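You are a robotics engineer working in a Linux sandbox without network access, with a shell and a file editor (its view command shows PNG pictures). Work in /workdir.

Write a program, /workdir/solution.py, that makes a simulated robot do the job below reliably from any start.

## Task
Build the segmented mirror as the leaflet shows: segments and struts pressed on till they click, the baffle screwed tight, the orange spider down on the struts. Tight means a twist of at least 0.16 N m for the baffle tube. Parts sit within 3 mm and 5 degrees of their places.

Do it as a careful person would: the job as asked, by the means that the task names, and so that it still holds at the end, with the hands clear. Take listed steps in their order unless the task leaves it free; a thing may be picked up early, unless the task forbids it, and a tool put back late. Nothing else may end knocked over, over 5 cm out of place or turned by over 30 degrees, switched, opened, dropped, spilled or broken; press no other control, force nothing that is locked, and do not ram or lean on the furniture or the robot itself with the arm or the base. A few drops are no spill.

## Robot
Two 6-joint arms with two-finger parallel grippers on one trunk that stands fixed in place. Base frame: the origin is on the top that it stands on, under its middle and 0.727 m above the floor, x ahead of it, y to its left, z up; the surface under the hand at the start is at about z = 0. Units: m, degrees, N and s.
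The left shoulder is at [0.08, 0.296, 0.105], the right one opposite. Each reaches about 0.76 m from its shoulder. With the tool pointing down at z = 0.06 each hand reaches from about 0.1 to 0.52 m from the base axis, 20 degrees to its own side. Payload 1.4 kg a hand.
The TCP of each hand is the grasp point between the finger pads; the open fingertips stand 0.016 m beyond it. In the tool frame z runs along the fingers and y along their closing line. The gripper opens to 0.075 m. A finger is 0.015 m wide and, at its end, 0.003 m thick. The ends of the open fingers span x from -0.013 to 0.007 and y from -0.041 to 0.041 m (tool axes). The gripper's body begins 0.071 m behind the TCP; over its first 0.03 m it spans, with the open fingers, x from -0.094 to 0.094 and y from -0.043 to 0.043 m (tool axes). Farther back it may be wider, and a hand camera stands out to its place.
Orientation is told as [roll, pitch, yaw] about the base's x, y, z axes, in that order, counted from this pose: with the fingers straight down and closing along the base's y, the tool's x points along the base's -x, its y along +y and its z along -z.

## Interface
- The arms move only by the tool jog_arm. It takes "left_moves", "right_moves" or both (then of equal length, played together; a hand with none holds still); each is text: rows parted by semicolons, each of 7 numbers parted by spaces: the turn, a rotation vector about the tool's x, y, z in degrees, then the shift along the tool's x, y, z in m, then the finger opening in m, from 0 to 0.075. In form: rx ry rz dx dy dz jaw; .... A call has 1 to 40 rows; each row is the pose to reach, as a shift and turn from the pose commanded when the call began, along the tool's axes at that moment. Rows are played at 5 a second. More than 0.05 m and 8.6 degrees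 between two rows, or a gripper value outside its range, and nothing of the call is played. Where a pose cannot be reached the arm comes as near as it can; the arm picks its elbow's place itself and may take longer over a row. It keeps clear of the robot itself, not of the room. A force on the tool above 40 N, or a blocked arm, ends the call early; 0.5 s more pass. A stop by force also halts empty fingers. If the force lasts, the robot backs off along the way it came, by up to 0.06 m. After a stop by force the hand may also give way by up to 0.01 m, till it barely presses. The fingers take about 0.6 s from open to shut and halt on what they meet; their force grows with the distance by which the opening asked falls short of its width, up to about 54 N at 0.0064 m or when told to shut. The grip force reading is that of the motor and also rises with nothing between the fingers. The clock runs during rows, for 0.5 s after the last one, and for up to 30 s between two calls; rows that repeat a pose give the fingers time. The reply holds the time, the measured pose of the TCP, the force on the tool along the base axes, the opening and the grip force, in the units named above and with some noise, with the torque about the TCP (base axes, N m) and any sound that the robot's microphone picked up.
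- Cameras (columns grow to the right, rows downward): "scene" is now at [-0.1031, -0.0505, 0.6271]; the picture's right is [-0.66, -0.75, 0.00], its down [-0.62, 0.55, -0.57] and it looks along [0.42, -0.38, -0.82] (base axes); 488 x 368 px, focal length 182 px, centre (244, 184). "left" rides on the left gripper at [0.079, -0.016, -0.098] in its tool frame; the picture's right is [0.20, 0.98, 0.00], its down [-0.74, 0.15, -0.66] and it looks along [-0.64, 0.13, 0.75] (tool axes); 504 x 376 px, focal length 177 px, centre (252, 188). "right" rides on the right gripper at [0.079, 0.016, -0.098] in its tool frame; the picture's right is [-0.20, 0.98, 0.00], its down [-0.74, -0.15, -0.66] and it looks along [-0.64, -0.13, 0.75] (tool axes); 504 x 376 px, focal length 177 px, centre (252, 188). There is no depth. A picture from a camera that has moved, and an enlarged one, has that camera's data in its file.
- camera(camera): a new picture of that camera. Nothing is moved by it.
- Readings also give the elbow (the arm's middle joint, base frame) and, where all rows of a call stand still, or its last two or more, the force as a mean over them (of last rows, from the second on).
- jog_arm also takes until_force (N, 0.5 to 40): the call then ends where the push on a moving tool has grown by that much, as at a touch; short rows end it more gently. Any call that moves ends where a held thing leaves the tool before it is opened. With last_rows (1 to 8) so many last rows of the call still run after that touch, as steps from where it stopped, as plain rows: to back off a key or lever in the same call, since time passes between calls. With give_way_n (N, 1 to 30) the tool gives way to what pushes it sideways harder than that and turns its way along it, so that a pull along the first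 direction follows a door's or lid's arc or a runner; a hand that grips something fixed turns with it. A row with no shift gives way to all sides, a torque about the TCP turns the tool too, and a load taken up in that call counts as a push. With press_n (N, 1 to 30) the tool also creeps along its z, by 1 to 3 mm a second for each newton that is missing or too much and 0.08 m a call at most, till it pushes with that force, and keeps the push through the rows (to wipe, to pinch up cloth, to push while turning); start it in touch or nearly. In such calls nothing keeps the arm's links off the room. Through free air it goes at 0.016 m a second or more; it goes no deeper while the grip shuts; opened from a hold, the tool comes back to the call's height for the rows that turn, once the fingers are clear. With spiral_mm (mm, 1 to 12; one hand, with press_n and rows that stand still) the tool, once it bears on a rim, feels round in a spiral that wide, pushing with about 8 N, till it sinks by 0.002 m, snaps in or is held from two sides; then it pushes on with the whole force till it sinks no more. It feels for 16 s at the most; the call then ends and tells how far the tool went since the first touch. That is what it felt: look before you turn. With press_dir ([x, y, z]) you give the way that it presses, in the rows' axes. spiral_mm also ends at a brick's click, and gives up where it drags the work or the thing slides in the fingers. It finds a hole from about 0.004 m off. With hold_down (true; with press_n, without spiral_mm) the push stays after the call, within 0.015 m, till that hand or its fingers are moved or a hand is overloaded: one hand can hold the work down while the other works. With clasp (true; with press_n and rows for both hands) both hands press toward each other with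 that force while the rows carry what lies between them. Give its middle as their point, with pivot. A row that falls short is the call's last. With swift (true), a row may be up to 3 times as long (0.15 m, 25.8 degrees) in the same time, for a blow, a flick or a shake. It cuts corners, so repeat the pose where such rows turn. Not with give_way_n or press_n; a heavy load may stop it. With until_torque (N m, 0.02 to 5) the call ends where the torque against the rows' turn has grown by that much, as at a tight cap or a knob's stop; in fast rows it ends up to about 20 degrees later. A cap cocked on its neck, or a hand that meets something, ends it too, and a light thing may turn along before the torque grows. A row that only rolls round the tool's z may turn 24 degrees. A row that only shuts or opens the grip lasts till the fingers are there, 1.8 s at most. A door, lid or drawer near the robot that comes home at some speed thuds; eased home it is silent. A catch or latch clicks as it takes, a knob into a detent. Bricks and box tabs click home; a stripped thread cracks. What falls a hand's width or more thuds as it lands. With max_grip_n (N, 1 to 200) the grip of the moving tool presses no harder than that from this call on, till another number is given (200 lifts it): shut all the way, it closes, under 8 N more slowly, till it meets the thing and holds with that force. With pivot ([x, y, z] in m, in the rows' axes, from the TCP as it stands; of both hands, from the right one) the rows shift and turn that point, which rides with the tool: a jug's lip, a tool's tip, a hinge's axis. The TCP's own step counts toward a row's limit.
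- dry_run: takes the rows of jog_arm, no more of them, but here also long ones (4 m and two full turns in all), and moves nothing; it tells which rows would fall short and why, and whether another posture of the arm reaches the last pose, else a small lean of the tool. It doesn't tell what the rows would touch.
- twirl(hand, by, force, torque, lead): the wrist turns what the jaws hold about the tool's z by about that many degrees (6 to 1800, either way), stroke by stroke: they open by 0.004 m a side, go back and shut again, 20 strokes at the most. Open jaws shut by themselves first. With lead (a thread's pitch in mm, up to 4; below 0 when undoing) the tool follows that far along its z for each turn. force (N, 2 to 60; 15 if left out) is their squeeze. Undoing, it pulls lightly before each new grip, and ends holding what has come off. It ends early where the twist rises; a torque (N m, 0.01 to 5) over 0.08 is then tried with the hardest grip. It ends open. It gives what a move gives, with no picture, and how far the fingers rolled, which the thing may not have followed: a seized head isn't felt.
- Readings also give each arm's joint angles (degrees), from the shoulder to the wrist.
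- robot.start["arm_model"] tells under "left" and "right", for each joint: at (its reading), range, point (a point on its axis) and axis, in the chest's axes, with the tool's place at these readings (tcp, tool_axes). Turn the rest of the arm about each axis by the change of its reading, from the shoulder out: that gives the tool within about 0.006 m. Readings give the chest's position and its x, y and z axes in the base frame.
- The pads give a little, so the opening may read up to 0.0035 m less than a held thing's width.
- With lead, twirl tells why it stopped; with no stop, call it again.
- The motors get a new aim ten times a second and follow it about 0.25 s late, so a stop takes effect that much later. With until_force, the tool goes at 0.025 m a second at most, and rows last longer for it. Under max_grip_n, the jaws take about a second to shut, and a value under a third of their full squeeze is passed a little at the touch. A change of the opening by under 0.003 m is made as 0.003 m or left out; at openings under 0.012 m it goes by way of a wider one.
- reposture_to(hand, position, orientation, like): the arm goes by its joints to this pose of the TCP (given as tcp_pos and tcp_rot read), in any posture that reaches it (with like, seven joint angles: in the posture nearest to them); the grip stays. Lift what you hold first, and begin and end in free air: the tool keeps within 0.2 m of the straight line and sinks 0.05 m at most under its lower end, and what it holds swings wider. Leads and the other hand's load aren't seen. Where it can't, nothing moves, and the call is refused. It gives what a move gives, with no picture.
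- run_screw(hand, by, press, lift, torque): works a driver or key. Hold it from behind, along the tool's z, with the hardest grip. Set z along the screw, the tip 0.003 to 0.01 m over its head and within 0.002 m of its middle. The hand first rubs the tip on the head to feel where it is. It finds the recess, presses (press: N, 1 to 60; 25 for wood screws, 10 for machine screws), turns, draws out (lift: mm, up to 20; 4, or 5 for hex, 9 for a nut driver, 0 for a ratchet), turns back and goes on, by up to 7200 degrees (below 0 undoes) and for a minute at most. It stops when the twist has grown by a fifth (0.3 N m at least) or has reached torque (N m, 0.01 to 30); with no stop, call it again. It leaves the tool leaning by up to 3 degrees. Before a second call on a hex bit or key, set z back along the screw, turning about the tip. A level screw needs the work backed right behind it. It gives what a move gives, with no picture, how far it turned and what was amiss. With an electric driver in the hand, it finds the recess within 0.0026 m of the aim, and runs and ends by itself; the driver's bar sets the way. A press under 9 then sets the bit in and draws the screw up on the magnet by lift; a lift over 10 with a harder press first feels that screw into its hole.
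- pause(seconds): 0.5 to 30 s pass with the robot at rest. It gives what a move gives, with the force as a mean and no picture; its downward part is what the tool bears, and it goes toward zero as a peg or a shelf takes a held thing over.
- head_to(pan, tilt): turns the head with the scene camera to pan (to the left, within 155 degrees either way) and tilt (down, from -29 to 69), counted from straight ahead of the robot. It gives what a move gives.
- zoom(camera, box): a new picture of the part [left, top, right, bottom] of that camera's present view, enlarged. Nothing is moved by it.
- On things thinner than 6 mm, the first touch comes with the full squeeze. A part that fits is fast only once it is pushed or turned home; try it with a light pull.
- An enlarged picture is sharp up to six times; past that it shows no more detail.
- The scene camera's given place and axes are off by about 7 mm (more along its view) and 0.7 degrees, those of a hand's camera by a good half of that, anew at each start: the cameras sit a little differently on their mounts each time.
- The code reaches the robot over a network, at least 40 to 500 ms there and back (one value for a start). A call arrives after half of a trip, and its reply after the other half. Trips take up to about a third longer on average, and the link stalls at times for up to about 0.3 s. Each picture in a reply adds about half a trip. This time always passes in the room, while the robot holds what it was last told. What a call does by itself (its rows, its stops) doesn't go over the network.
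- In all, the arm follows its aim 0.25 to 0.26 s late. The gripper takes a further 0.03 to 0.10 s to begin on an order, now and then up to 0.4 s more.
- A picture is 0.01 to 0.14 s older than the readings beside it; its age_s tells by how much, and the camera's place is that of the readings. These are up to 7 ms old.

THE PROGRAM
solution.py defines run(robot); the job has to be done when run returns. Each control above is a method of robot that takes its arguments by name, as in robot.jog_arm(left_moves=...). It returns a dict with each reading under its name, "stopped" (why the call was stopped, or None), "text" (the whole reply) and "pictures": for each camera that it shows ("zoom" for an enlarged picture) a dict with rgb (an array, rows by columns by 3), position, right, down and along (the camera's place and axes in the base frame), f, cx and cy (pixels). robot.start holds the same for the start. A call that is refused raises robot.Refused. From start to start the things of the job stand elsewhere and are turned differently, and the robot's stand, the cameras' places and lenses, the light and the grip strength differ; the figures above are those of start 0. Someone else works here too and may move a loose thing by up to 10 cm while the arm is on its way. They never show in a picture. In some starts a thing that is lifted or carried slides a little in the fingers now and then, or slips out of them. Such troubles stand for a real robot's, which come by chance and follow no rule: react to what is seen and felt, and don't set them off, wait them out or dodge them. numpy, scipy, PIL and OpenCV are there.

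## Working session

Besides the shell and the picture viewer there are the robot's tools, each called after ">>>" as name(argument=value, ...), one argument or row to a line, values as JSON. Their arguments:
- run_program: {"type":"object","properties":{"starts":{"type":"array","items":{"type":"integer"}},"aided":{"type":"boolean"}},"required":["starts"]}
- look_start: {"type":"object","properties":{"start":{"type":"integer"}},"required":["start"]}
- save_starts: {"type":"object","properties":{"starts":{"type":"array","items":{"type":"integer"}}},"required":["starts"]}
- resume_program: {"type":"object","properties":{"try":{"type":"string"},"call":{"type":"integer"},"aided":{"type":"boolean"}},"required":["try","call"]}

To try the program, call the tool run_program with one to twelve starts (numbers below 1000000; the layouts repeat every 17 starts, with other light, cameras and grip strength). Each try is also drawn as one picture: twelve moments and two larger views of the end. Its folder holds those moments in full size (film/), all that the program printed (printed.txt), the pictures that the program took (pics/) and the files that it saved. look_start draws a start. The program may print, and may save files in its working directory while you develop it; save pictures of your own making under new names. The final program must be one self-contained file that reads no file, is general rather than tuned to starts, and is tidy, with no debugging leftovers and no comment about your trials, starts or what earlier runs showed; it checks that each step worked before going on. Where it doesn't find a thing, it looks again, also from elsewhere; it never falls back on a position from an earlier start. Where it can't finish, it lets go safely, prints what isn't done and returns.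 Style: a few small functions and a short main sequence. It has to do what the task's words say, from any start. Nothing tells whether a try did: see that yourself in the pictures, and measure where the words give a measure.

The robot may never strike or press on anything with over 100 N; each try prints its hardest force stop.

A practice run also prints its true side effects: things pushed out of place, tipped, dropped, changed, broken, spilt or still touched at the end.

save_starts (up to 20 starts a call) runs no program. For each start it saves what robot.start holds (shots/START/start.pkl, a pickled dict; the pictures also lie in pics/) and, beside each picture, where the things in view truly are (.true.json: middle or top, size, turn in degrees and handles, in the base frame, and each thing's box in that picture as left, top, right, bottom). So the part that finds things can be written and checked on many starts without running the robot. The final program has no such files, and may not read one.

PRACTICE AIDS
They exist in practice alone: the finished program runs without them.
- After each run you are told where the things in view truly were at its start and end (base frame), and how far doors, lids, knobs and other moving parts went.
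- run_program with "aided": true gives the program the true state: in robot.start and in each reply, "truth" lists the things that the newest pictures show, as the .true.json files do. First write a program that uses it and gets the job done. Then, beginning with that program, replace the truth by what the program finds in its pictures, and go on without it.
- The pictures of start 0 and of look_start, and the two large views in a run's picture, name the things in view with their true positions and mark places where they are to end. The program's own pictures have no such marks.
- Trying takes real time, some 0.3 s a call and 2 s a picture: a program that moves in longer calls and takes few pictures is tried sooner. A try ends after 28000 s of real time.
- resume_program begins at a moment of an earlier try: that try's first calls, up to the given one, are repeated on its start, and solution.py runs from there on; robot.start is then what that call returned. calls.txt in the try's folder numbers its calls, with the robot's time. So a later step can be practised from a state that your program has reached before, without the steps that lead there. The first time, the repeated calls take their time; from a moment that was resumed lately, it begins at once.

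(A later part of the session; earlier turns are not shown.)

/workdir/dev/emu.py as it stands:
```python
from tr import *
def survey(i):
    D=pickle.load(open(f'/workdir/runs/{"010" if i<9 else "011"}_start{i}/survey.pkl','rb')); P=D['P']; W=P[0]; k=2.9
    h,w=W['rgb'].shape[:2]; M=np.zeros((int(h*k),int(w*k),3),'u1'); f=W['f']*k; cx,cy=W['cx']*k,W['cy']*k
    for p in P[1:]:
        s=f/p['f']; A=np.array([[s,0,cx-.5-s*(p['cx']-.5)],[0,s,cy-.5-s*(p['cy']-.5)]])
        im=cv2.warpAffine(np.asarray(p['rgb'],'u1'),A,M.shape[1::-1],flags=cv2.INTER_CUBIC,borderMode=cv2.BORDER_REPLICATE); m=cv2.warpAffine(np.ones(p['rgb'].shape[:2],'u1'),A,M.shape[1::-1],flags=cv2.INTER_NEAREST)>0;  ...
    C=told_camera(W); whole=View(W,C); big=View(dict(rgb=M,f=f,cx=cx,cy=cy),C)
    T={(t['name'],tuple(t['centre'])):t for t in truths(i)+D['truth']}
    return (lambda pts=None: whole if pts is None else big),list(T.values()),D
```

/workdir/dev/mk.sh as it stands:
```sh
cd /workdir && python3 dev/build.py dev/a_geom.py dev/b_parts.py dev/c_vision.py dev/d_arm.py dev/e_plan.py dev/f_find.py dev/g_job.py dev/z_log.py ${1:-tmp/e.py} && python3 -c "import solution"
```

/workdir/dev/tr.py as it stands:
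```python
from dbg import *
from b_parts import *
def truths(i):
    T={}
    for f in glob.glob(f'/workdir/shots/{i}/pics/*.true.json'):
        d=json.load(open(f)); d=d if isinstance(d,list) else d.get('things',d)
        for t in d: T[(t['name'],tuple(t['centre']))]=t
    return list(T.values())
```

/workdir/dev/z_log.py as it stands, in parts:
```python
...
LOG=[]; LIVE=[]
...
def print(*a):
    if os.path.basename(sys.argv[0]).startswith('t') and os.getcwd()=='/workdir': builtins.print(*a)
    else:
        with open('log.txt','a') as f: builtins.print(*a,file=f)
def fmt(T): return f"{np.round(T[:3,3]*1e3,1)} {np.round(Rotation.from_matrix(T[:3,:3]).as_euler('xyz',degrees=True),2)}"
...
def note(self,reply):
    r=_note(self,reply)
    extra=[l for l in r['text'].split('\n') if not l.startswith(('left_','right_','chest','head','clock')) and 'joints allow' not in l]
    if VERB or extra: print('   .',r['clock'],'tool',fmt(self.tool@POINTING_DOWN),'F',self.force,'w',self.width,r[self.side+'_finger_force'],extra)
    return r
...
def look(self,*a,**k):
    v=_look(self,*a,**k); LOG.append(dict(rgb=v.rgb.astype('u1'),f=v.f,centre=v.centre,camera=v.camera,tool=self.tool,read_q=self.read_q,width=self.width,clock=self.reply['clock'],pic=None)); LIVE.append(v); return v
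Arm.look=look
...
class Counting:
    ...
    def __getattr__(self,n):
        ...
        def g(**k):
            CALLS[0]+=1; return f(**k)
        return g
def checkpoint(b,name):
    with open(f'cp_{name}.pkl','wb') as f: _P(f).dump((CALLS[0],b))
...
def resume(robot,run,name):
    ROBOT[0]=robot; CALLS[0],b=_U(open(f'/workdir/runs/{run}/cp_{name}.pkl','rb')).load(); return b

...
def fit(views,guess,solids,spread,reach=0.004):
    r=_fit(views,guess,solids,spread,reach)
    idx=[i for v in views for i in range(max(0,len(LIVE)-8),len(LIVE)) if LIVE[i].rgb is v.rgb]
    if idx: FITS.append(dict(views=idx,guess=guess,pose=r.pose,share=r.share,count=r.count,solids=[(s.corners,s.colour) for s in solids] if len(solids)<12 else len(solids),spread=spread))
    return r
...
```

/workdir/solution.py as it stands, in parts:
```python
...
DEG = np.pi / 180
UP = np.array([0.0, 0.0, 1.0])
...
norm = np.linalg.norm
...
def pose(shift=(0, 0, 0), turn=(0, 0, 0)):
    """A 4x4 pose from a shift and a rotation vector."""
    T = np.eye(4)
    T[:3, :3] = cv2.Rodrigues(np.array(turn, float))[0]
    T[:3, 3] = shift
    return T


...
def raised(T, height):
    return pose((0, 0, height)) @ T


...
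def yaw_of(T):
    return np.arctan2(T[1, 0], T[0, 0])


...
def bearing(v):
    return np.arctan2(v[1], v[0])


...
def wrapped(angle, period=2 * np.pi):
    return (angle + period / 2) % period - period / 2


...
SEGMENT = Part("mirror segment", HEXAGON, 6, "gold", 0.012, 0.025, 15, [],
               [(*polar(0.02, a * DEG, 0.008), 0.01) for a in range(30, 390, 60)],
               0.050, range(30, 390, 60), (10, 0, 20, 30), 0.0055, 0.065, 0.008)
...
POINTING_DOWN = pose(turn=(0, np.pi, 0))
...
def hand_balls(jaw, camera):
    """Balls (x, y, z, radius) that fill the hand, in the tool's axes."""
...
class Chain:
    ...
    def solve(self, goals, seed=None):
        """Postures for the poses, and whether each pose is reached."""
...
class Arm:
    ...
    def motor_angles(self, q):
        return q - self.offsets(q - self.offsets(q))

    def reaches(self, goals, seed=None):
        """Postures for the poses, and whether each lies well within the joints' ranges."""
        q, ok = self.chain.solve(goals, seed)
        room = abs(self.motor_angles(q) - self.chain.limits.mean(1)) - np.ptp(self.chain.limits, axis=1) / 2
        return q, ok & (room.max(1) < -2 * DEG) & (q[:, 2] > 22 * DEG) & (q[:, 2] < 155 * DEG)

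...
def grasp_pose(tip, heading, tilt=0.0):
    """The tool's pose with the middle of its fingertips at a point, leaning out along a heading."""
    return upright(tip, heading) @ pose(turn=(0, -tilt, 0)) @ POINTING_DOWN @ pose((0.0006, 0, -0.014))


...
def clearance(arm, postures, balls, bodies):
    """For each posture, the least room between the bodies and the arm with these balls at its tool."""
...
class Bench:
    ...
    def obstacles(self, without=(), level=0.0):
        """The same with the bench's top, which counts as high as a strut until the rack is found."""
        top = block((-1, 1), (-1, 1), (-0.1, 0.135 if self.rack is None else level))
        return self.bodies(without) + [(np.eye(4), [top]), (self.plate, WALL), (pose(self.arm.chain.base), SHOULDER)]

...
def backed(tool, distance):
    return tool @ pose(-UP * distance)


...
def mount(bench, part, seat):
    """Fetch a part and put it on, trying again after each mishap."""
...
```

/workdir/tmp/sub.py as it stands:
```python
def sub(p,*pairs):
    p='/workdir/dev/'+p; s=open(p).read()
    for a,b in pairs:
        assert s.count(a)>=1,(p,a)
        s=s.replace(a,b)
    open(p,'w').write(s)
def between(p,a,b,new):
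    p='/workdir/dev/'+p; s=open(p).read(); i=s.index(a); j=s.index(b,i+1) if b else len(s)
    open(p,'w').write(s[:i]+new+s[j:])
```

```bash
cd /workdir; sed -n '/checkpoint 5/,$p' runs/021_start13/log.txt | head -64 | cut -c1-250
```

```text
== checkpoint 5 call 213 clock 270.6
  choose mirror segment [ 674.6 -440.    -0.2] [ 0.08  0.27 12.43] tilt 45 score -99.95
    locate [ 0.2 -4.6  4.1] [-0.39 -0.55 -0.21] 0.94 111 0.98
    locate [ 1.   0.5 -0.1] [-0.78 -0.52 -1.24] 0.89 103 0.91
    held [ 0.6 -0.6 -2. ] [-0.85 -0.5  -1.14] 0.87 169 | [ 0.4 -0.7 -1.6] [-0.41 -0.75 -0.78] 0.83 161 | 
    held [ 0.1  0.  -0.3] [-0.36 -0.04 -0.37] 0.76 57 | [-0.3 -0.2  0.4] [ 0.09 -0.58  0.36] 0.85 63 | SLID
      plate [-0.4 -0.3  0.9] [-0.06 -0.12 -0.18] 0.82 297 rel [-0.5 -1.8 31.2] [ 0.07 -0.07  0.09]
    held [-0.1 -0.   0. ] [0.15 0.   0.13] 0.79 57 | [-0.1  0.  -0.1] [ 0.08  0.09 -0.05] 0.83 60 | 
      plate [-0.6  0.1  1.1] [-0.02 -0.11 -0.16] 0.87 259 rel [ 0.4  0.1 20.2] [-0.04  0.01 -0.28]
    held [ 0.1  0.1 -0.3] [ 0.33 -0.04 -0.25] 0.68 58 | [-0.3  0.   0.3] [ 0.29 -0.56  0.09] 0.71 60 | 
      plate [-0.1  0.4  0.5] [-0.08 -0.16 -0.16] 0.8 223 rel [ 0.4 -0.2 13.5] [-0.39  0.04  0.15]
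      lower [-1.2  1.4 10.5] lag -0.9 [ 0.5 -1.9  0.9]
      lower [-0.3  0.1  8.7] lag -0.7 [-0.3  1.7  1.7]
      lower [-0.  -0.4  7. ] lag -0.5 [-2.7  1.3  3.3]
      lower [-0.1  0.4  6.9] lag 1.5 [-1.7  1.3  8.3]
      lower [-0.3  0.3  6.1] lag 2.7 [-5.4  0.6 13.8]
      lower [-0.7 -0.1  4.1] lag 2.7 [-10.5   0.4  18.5]
      lower [-0.8 -0.3  3.6] lag 4.2 [-14.7   3.2  24.6]
      lower [-0.4 -0.5  2.5] lag 5.1 [-18.1   2.9  31.3]
the mirror segment did not click; trying again
    held [1.2 0.  0.4] [ 0.63  0.   -0.38] 0.49 36 | [ 0.1 -0.1 -0.3] [0.05 2.65 0.52] 0.64 47 | SLID
      plate [0.3 0.4 0.9] [-0.08 -0.13 -0.43] 0.84 301 rel [-3.   0.3 30.7] [1.54 2.57 0.21]
    held [ 0.1  0.  -0.2] [ 0.2  -0.01 -0.01] 0.76 55 | [ 0.  -0.  -0.1] [ 0.3  -0.16  0.16] 0.73 52 | 
      plate [-0.   0.5  1.1] [-0.05 -0.1  -0.31] 0.77 221 rel [ 0.2 -1.  20.6] [-0.22  0.05 -0.6 ]
    held [-0.  -0.1  0.1] [ 0.17 -0.02  0.15] 0.73 61 | [-0.5 -0.3  0.9] [ 0.57 -0.43  0.68] 0.77 64 | 
      plate [-0.1  0.7  1.1] [-0.09 -0.1  -0.2 ] 0.73 190 rel [ 0.5 -0.9 12.1] [ 0.08  0.27 -0.31]
      lower [-0.2  0.5 10.8] lag 1.2 [1.1 0.7 0.6]
      lower [0.3 0.4 8.3] lag 0.7 [-0.9  1.1  2.3]
      lower [-0.1 -0.1  7.4] lag 1.8 [0.7 1.2 0.9]
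      lower [-0.   0.   6.3] lag 2.7 [-5.2  2.  10.2]
      lower [-0.1 -0.1  4.8] lag 3.2 [-7.6  2.3 13.7]
      lower [-0.6 -0.2  3.7] lag 4.1 [-9.5  1.  18.2]
      lower [-0.6 -0.3  3.2] lag 5.6 [-13.    2.   24.9]
   . 370.7 tool [ 314.3 -258.1   55.9] [ -0.41 -46.39 -14.36] F [-8.4 -0.6  6.7] w 0.0492 54.2 ['stops so far: 1, the hardest at 42 N', 'stopped in row 1 (right hand): the force on the tool passed its limit at 42 N (the readings are from after the st
the mirror segment did not click; trying again
   . 371.6 tool [ 314.4 -257.8   56.1] [ -0.41 -46.39 -14.37] F [-7.7 -0.1  7.9] w 0.0492 54.2 ['stops so far: 1, the hardest at 42 N']
   . 373.6 tool [ 313.3 -258.2   82.1] [ -0.88 -45.87 -13.97] F [-1.1 -0.2 -2.5] w 0.0492 53.5 ['stops so far: 1, the hardest at 42 N']
   . 375.2 tool [ 311.3 -258.1   79.6] [ -0.46 -45.77 -14.38] F [ 1.2  0.6 -1.2] w 0.0492 53.9 ['stops so far: 1, the hardest at 42 N']
    held [ 0.  -0.2  0.1] [-0.27  0.05  1.4 ] 0.52 39 | [-0.1  0.  -0.3] [-0.05  1.96  0.32] 0.57 43 | SLID
      plate [-0.4 -0.4  0.9] [-0.1  -0.09 -0.26] 0.78 257 rel [-2.7 -0.6 28.6] [1.   2.33 0.32]
   . 377.4 tool [ 310.4 -257.4   67.3] [ -0.91 -47.09 -14.3 ] F [ 0.8 -0.1  0.9] w 0.0492 53.9 ['stops so far: 1, the hardest at 42 N']
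   . 378.6 tool [ 314.1 -256.8   71.3] [  0.61 -48.35 -15.67] F [2.1 1.4 0.1] w 0.0492 53.6 ['stops so far: 1, the hardest at 42 N']
   . 379.7 tool [ 314.5 -256.5   71. ] [  0.2  -48.43 -15.27] F [1.5 0.7 0.9] w 0.0492 53.6 ['stops so far: 1, the hardest at 42 N']
   . 380.8 tool [ 314.  -256.6   71.8] [  0.39 -48.73 -15.46] F [ 3.4 -0.1  0.6] w 0.0492 53.7 ['stops so far: 1, the hardest at 42 N']
   . 382.0 tool [ 313.  -257.5   69.8] [ -0.28 -48.11 -14.97] F [-2.2 -1.6 -4.1] w 0.0492 53.0 ['stops so far: 1, the hardest at 42 N']
   . 383.1 tool [ 314.1 -256.8   71.2] [ -0.28 -48.12 -14.87] F [-3.2 -2.  -2.4] w 0.0492 53.9 ['stops so far: 1, the hardest at 42 N']
    held [-0.1 -0.1  0.2] [ 0.22  0.   -0.09] 0.52 38 | [ 2.1 -0.1  2.6] [-0.7  14.03  0.53] 0.41 30 | 
      plate [-0.5  0.1  1.1] [-0.02 -0.08 -0.03] 0.75 212 rel [ 1.  -0.9 20.5] [-0.26  0.33 -0.44]
   . 385.6 tool [ 311.8 -257.7   59.9] [ -0.53 -47.51 -14.79] F [-0.5  1.   2.3] w 0.0492 53.7 ['stops so far: 1, the hardest at 42 N']
   . 386.8 tool [ 312.5 -257.5   61.1] [  0.11 -47.97 -14.85] F [-1.  -0.6 -1.8] w 0.0492 54.0 ['stops so far: 1, the hardest at 42 N']
   . 387.9 tool [ 315.2 -256.6   65.2] [  0.59 -48.29 -15.14] F [-2.8 -1.6 -2.4] w 0.0492 53.7 ['stops so far: 1, the hardest at 42 N']
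   . 389.0 tool [ 313.3 -257.3   62.8] [  0.29 -48.09 -14.84] F [ 1.3  1.  -2. ] w 0.0492 53.6 ['stops so far: 1, the hardest at 42 N']
    held [-0.1 -0.   0. ] [ 0.22 -0.01  0.34] 0.63 53 | [2.3 0.  1.8] [ 0.05 13.28 -0.17] 0.46 34 | 
      plate [-0.3  0.6  0.5] [-0.13 -0.18 -0.03] 0.76 199 rel [ 0.2 -0.3 12. ] [ 0.14 -0.01 -0.37]
   . 390.6 tool [ 313.3 -257.3   60.8] [  0.2  -48.08 -14.84] F [-0.8  0.4  0.8] w 0.0492 53.9 ['stops so far: 1, the hardest at 42 N']
      lower [-0.6  0.2 10.2] lag 0.0 [-0.8  0.4  0.8]
   . 391.6 tool [ 312.7 -257.3   58.9] [  0.11 -47.97 -14.75] F [-1.2 -0.5 -1.5] w 0.0492 53.6 ['stops so far: 1, the hardest at 42 N']
      lower [-1.2  0.2  8.3] lag 0.1 [-1.2 -0.5 -1.5]
   . 392.5 tool [ 313.6 -257.6   58.5] [  0.3  -48.09 -14.94] F [0.1 1.4 1. ] w 0.0492 53.3 ['stops so far: 1, the hardest at 42 N']
      lower [-0.3 -0.   7.9] lag 1.7 [0.1 1.4 1. ]
   . 393.4 tool [ 313.6 -256.8   57. ] [  0.3  -48.08 -14.84] F [-4.1 -0.5  5.8] w 0.0492 54.1 ['stops so far: 1, the hardest at 42 N']
      lower [-0.2  0.7  6.4] lag 2.2 [-4.1 -0.5  5.8]
   . 394.4 tool [ 313.3 -257.8   55.6] [  0.18 -48.1  -14.63] F [-6.5  2.  12.3] w 0.0492 53.8 ['stops so far: 1, the hardest at 42 N']
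      lower [-0.6 -0.2  5.1] lag 2.8 [-6.5  2.  12.3]
```

```bash
cd /workdir; rm -rf runs/021_start7/pics; python3 - <<'E'
import sys; sys.path.insert(0,'tmp')
from sub import *
sub('z_log.py',("LOG.append(dict(rgb=v.rgb.astype('u1'),f=v.f,centre=v.centre,camera=v.camera,tool=self.tool,read_q=self.read_q,width=self.width,clock=self.reply['clock'],pic=None)); LIVE.append(v); return v",
"LOG.append(dict(rgb=v.rgb.astype('u1'),f=v.f,centre=v.centre,camera=v.camera,tool=self.tool,read_q=self.read_q,width=self.width,clock=self.reply['clock'],pic=None)); v.index=len(LOG)-1; return v"),
("idx=[i for v in views for i in range(max(0,len(LIVE)-8),len(LIVE)) if LIVE[i].rgb is v.rgb]","idx=[v.index for v in views if hasattr(v,'index')]"),
("            CALLS[0]+=1; return f(**k)","            CALLS[0]+=1\n            if CALLS[0]>1300 or time.process_time()>1500: raise SystemError('too many calls')\n            return f(**k)"),
("if VERB or extra:","extra=[l for l in extra if not l.startswith('stops so far')]\n    if VERB or extra:"))
E
sh dev/mk.sh; cat > tmp/off.py <<'E'
import sys; sys.path.insert(0,'/workdir')
import solution; from solution import *
solution.VERB=False
class Fake: pass
def load(run,k): return resume(Fake(),run,k)
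E
cat > tmp/t_near.py <<'E'
from off import *
for run in ('021_start9','021_start10','021_start11','021_start12'):
    b=load(run,5); arm=b.arm
    t=[t for t in b.loose if t.kind is SEGMENT][0]; d=t.pose[:3,3]-arm.chain.base
    print(run,fmt(t.pose),'r',norm(d[:2]).round(3),'az',round(bearing(d)/DEG))
    for tilt in (-40,-30,-20,-10,0,10,20):
        H=t.pose@np.array([grasp_pose(UP*(.0055+.006*abs(np.sin(tilt*DEG))),h*DEG,tilt*DEG) for h in SEGMENT.headings])
        row=[]
        for T in H:
            st=np.array([backed(T,s) for s in (0,.03,.065)]+[raised(T,.033)]); q,ok=arm.reaches(st); B=hand_balls(.064,arm.mount[:3,3])
            c=clearance(arm,q,B,b.obstacles([t.pose],-.006)).min()
            q2,ok2=arm.chain.solve(st); m=np.degrees(arm.motor_angles(q2))
            if abs(m[:,5]).max()<118 and ok2.all(): row.append(f"h{wrapped(yaw_of(T@POINTING_DOWN)-bearing(d))/DEG:.0f}: j3 {m[:,2].max():.0f} j4 {m[:,3].max():.0f} j5 {m[0,4]:.0f} c {c*1e3:.0f} {'OK' if ok.all() and c>-.002 else ''}")
        print('  ',tilt,' | '.join(row))
E
python3 tmp/t_near.py
```

```text
021_start9 [155.7 227.    0.2] [-0.07 -0.53 30.  ] r 0.121 az -37
   -40 h97: j3 145 j4 79 j5 65 c -8  | h157: j3 170 j4 86 j5 61 c -84  | h-143: j3 164 j4 81 j5 122 c -59  | h-82: j3 139 j4 81 j5 113 c -34  | h-22: j3 123 j4 89 j5 97 c -17  | h38: j3 125 j4 88 j5 80 c -12 
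   -30 h97: j3 148 j4 78 j5 69 c -11  | h157: j3 167 j4 92 j5 62 c -83  | h-143: j3 164 j4 84 j5 118 c -59  | h-82: j3 143 j4 79 j5 110 c -22  | h-22: j3 128 j4 84 j5 96 c -20  | h38: j3 131 j4 83 j5 82 c 3 OK
   -20 h97: j3 150 j4 77 j5 75 c -14  | h157: j3 164 j4 92 j5 71 c -83  | h-143: j3 162 j4 85 j5 111 c -58  | h-82: j3 146 j4 77 j5 105 c -6  | h-22: j3 134 j4 79 j5 95 c -29  | h37: j3 136 j4 79 j5 84 c 7 OK
   -10 h97: j3 151 j4 77 j5 82 c -15  | h-143: j3 159 j4 84 j5 101 c -57  | h-83: j3 148 j4 76 j5 99 c -9  | h-23: j3 140 j4 76 j5 93 c -36  | h37: j3 141 j4 76 j5 87 c -2 
   0 h97: j3 152 j4 78 j5 91 c -16  | h-83: j3 150 j4 76 j5 91 c -12  | h-23: j3 146 j4 73 j5 91 c -50  | h37: j3 147 j4 73 j5 91 c -7 
   10 h97: j3 151 j4 80 j5 101 c -15  | h-83: j3 151 j4 78 j5 81 c -15  | h-23: j3 151 j4 72 j5 88 c -60  | h37: j3 151 j4 73 j5 97 c -12 
   20 h-83: j3 151 j4 82 j5 71 c -15  | h-23: j3 156 j4 73 j5 82 c -62  | h37: j3 155 j4 75 j5 105 c -30 
021_start10 [   0.1 -202.2   -0.1] [ 0.12 -0.68 16.37] r 0.115 az 121
   -40 h-75: j3 137 j4 82 j5 68 c -1 OK | h-16: j3 123 j4 88 j5 84 c -55  | h45: j3 128 j4 86 j5 100 c 11  | h105: j3 148 j4 78 j5 114 c -22  | h165: j3 171 j4 87 j5 111 c -86  | h-135: j3 161 j4 80 j5 58 c -52 
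   -30 h-75: j3 141 j4 79 j5 71 c -1 OK | h-15: j3 129 j4 84 j5 85 c -56  | h45: j3 133 j4 82 j5 99 c -2 OK | h105: j3 151 j4 78 j5 110 c -22  | h165: j3 168 j4 95 j5 114 c -87  | h-135: j3 162 j4 83 j5 62 c -52 
   -20 h-75: j3 145 j4 77 j5 76 c -4  | h-15: j3 135 j4 79 j5 86 c -22  | h45: j3 138 j4 78 j5 96 c -14  | h105: j3 152 j4 78 j5 105 c -22  | h165: j3 164 j4 96 j5 108 c -86  | h-135: j3 160 j4 84 j5 69 c -52 
   -10 h-75: j3 148 j4 76 j5 81 c -11  | h-15: j3 141 j4 75 j5 87 c -35  | h45: j3 143 j4 75 j5 93 c -26  | h105: j3 153 j4 78 j5 98 c -22  | h-135: j3 158 j4 83 j5 78 c -52 
   0 h-75: j3 150 j4 76 j5 89 c -17  | h-15: j3 147 j4 73 j5 89 c -46  | h45: j3 148 j4 74 j5 89 c -26  | h105: j3 153 j4 79 j5 88 c -21 
   10 h-75: j3 152 j4 78 j5 98 c -21  | h-15: j3 152 j4 72 j5 91 c -52  | h45: j3 152 j4 74 j5 82 c -24  | h105: j3 151 j4 81 j5 79 c -22 
   20 h-75: j3 152 j4 82 j5 108 c -21  | h-15: j3 157 j4 73 j5 95 c -52  | h45: j3 155 j4 76 j5 73 c -34 
021_start11 [167.5 281.8   0.1] [ 0.07 -0.31 31.9 ] r 0.109 az -10
   -40 h71: j3 136 j4 80 j5 71 c -20  | h131: j3 159 j4 77 j5 61 c -93  | h-169: j3 170 j4 86 j5 107 c -85  | h-108: j3 150 j4 76 j5 115 c -28  | h-48: j3 130 j4 83 j5 102 c 5 OK | h12: j3 124 j4 86 j5 86 c -23 
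   -30 h71: j3 140 j4 77 j5 74 c -12  | h131: j3 160 j4 80 j5 65 c -60  | h-169: j3 168 j4 94 j5 111 c -85  | h-108: j3 152 j4 76 j5 111 c -30  | h-48: j3 135 j4 79 j5 101 c -1 OK | h12: j3 130 j4 81 j5 87 c -12 
   -20 h71: j3 144 j4 75 j5 78 c -6  | h131: j3 159 j4 81 j5 71 c -52  | h-169: j3 164 j4 98 j5 109 c -83  | h-109: j3 153 j4 77 j5 106 c -30  | h-48: j3 139 j4 76 j5 98 c -16  | h12: j3 135 j4 77 j5 88 c -11 
   -10 h71: j3 147 j4 74 j5 83 c -14  | h131: j3 157 j4 81 j5 80 c -52  | h-109: j3 154 j4 77 j5 99 c -31  | h-48: j3 144 j4 73 j5 95 c -28  | h12: j3 141 j4 73 j5 88 c -29 
   0 h71: j3 150 j4 74 j5 90 c -23  | h131: j3 155 j4 81 j5 90 c -48  | h-109: j3 153 j4 78 j5 90 c -31  | h-49: j3 148 j4 72 j5 90 c -31  | h11: j3 147 j4 71 j5 90 c -49 
   10 h71: j3 152 j4 75 j5 99 c -27  | h-109: j3 152 j4 80 j5 80 c -30  | h-49: j3 152 j4 73 j5 83 c -27  | h11: j3 152 j4 70 j5 92 c -54 
   20 h71: j3 152 j4 80 j5 110 c -30  | h-49: j3 154 j4 76 j5 73 c -39  | h11: j3 156 j4 71 j5 95 c -51 
021_start12 [ 139.9 -211.2    0.2] [-0.11 -0.05 16.32] r 0.119 az 48
   -40 h-2: j3 121 j4 87 j5 91 c 11  | h58: j3 130 j4 82 j5 107 c 1 OK | h118: j3 154 j4 75 j5 120 c -27  | h178: j3 173 j4 94 j5 96 c -98  | h-122: j3 155 j4 75 j5 62 c -31  | h-62: j3 131 j4 82 j5 74 c 3 OK
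   -30 h-2: j3 127 j4 82 j5 91 c 11 OK | h58: j3 135 j4 79 j5 105 c 3 OK | h118: j3 155 j4 76 j5 116 c -27  | h178: j3 170 j4 103 j5 103 c -89  | h-122: j3 156 j4 77 j5 66 c -31  | h-62: j3 136 j4 78 j5 77 c 11 OK
   -20 h-2: j3 133 j4 77 j5 91 c -6  | h58: j3 139 j4 75 j5 102 c -3  | h118: j3 155 j4 77 j5 110 c -27  | h-122: j3 156 j4 77 j5 73 c -31  | h-62: j3 140 j4 75 j5 80 c 9 OK
   -10 h-2: j3 139 j4 73 j5 91 c -27  | h58: j3 144 j4 73 j5 97 c -10  | h118: j3 155 j4 77 j5 101 c -27  | h-122: j3 155 j4 78 j5 81 c -31  | h-62: j3 144 j4 73 j5 85 c 0 OK
   0 h-2: j3 145 j4 70 j5 91 c -50  | h58: j3 148 j4 72 j5 91 c -9  | h118: j3 153 j4 78 j5 91 c -27  | h-122: j3 153 j4 78 j5 91 c -31  | h-62: j3 148 j4 72 j5 91 c -8 
   10 h-2: j3 151 j4 68 j5 92 c -68  | h58: j3 151 j4 72 j5 83 c -17  | h118: j3 150 j4 80 j5 82 c -27  | h-62: j3 151 j4 73 j5 100 c -17 
   20 h-2: j3 156 j4 69 j5 92 c -74  | h58: j3 153 j4 76 j5 73 c -28  | h-62: j3 152 j4 76 j5 110 c -26 
```

```bash
cd /workdir; cat > tmp/t_lay.py <<'E'
import sys; sys.path.insert(0,'/workdir/dev')
from emu import *
ims=[]
for i in range(17):
    _,T,D=survey(i); P={}
    for t in T: P.setdefault(t['name'],[]).append(t)
    S=pickle.load(open(f'shots/{i}/start.pkl','rb'))
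    seg=np.unique(np.array([t['centre'][:2] for t in P['mirror segment']]).round(3),axis=0)
    side=1 if np.mean([t['centre'][1] for t in P['carbon strut']+P.get('leaflet',[])])>0 else -1
    base=np.array([.06,.3*side]); r=lambda n:sorted(set(round(norm(np.array(t['centre'][:2])-base),2) for t in P.get(n,[])))
    print(i,side,'seg',np.array(r('mirror segment')),'baf',np.array(r('baffle tube')),'strut',np.array(r('carbon strut')),'spid',np.array(r('secondary mirror spider')),'other',{n:np.array(r(n)) for n in P if n not in('mirror segment','baffle tube','carbon strut','secondary mirror spider','leaflet')})
E
python3 tmp/t_lay.py | sed 's/array//g'
```

```text
0 -1 seg [0.13 0.14 0.16 0.23 0.27 0.34] baf [0.65] strut [0.51 0.55] spid [0.54] other {}
1 -1 seg [0.14 0.22 0.27 0.33 0.35] baf [0.24] strut [0.38 0.42 0.46] spid [0.45] other {}
2 -1 seg [0.16 0.18 0.27 0.31 0.32 0.38] baf [0.36] strut [0.46 0.51 0.55] spid [0.53] other {'coil shield': ([0.49])}
3 -1 seg [0.17 0.19 0.26 0.32 0.39] baf [0.37] strut [0.26 0.3  0.34] spid [0.44] other {'coil shield': ([0.65])}
4 -1 seg [0.25 0.27 0.35 0.38] baf [0.16] strut [0.46 0.51 0.55] spid [0.52] other {}
5 1 seg [0.14 0.2  0.32 0.34 0.39 0.42] baf [0.4] strut [0.43 0.48 0.53] spid [0.54] other {}
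6 -1 seg [0.18 0.2  0.21 0.29 0.3  0.42] baf [0.34] strut [0.42 0.46 0.51] spid [0.63] other {}
7 -1 seg [0.14 0.17 0.21 0.26 0.29 0.34] baf [0.43] strut [0.46 0.51 0.55] spid [0.66] other {}
8 -1 seg [0.16 0.21 0.35 0.47] baf [0.19] strut [0.38 0.42 0.46] spid [0.53] other {}
9 1 seg [0.12 0.21 0.29 0.38 0.55 0.61] baf [0.16] strut [0.25 0.26 0.27] spid [0.42] other {'computer board': ([0.45])}
10 -1 seg [0.12 0.14 0.17 0.23 0.28 0.32] baf [0.23] strut [0.42 0.46 0.51] spid [0.46] other {}
11 1 seg [0.12 0.18 0.23 0.41 0.44] baf [0.33] strut [0.43 0.48 0.53] spid [0.62] other {'coil shield': ([0.51])}
12 -1 seg [0.13 0.2  0.23 0.28 0.3  0.32] baf [0.43] strut [0.46 0.51 0.55] spid [0.67] other {'coil shield': ([0.49])}
13 -1 seg [0.32 0.38 0.39 0.47 0.51 0.62] baf [0.25] strut [0.19 0.2  0.21] spid [0.41] other {'computer board': ([0.48]), 'battery board': ([0.58])}
14 -1 seg [0.14 0.19 0.24 0.29 0.38 0.48] baf [0.65] strut [0.46 0.51 0.55] spid [0.56] other {}
15 -1 seg [0.16 0.21 0.31 0.34] baf [0.33] strut [0.46 0.51 0.55] spid [0.61] other {}
16 -1 seg [0.15 0.2  0.23 0.34 0.35 0.38] baf [0.4] strut [0.46 0.51 0.55] spid [0.65] other {'coil shield': ([0.49])}
```

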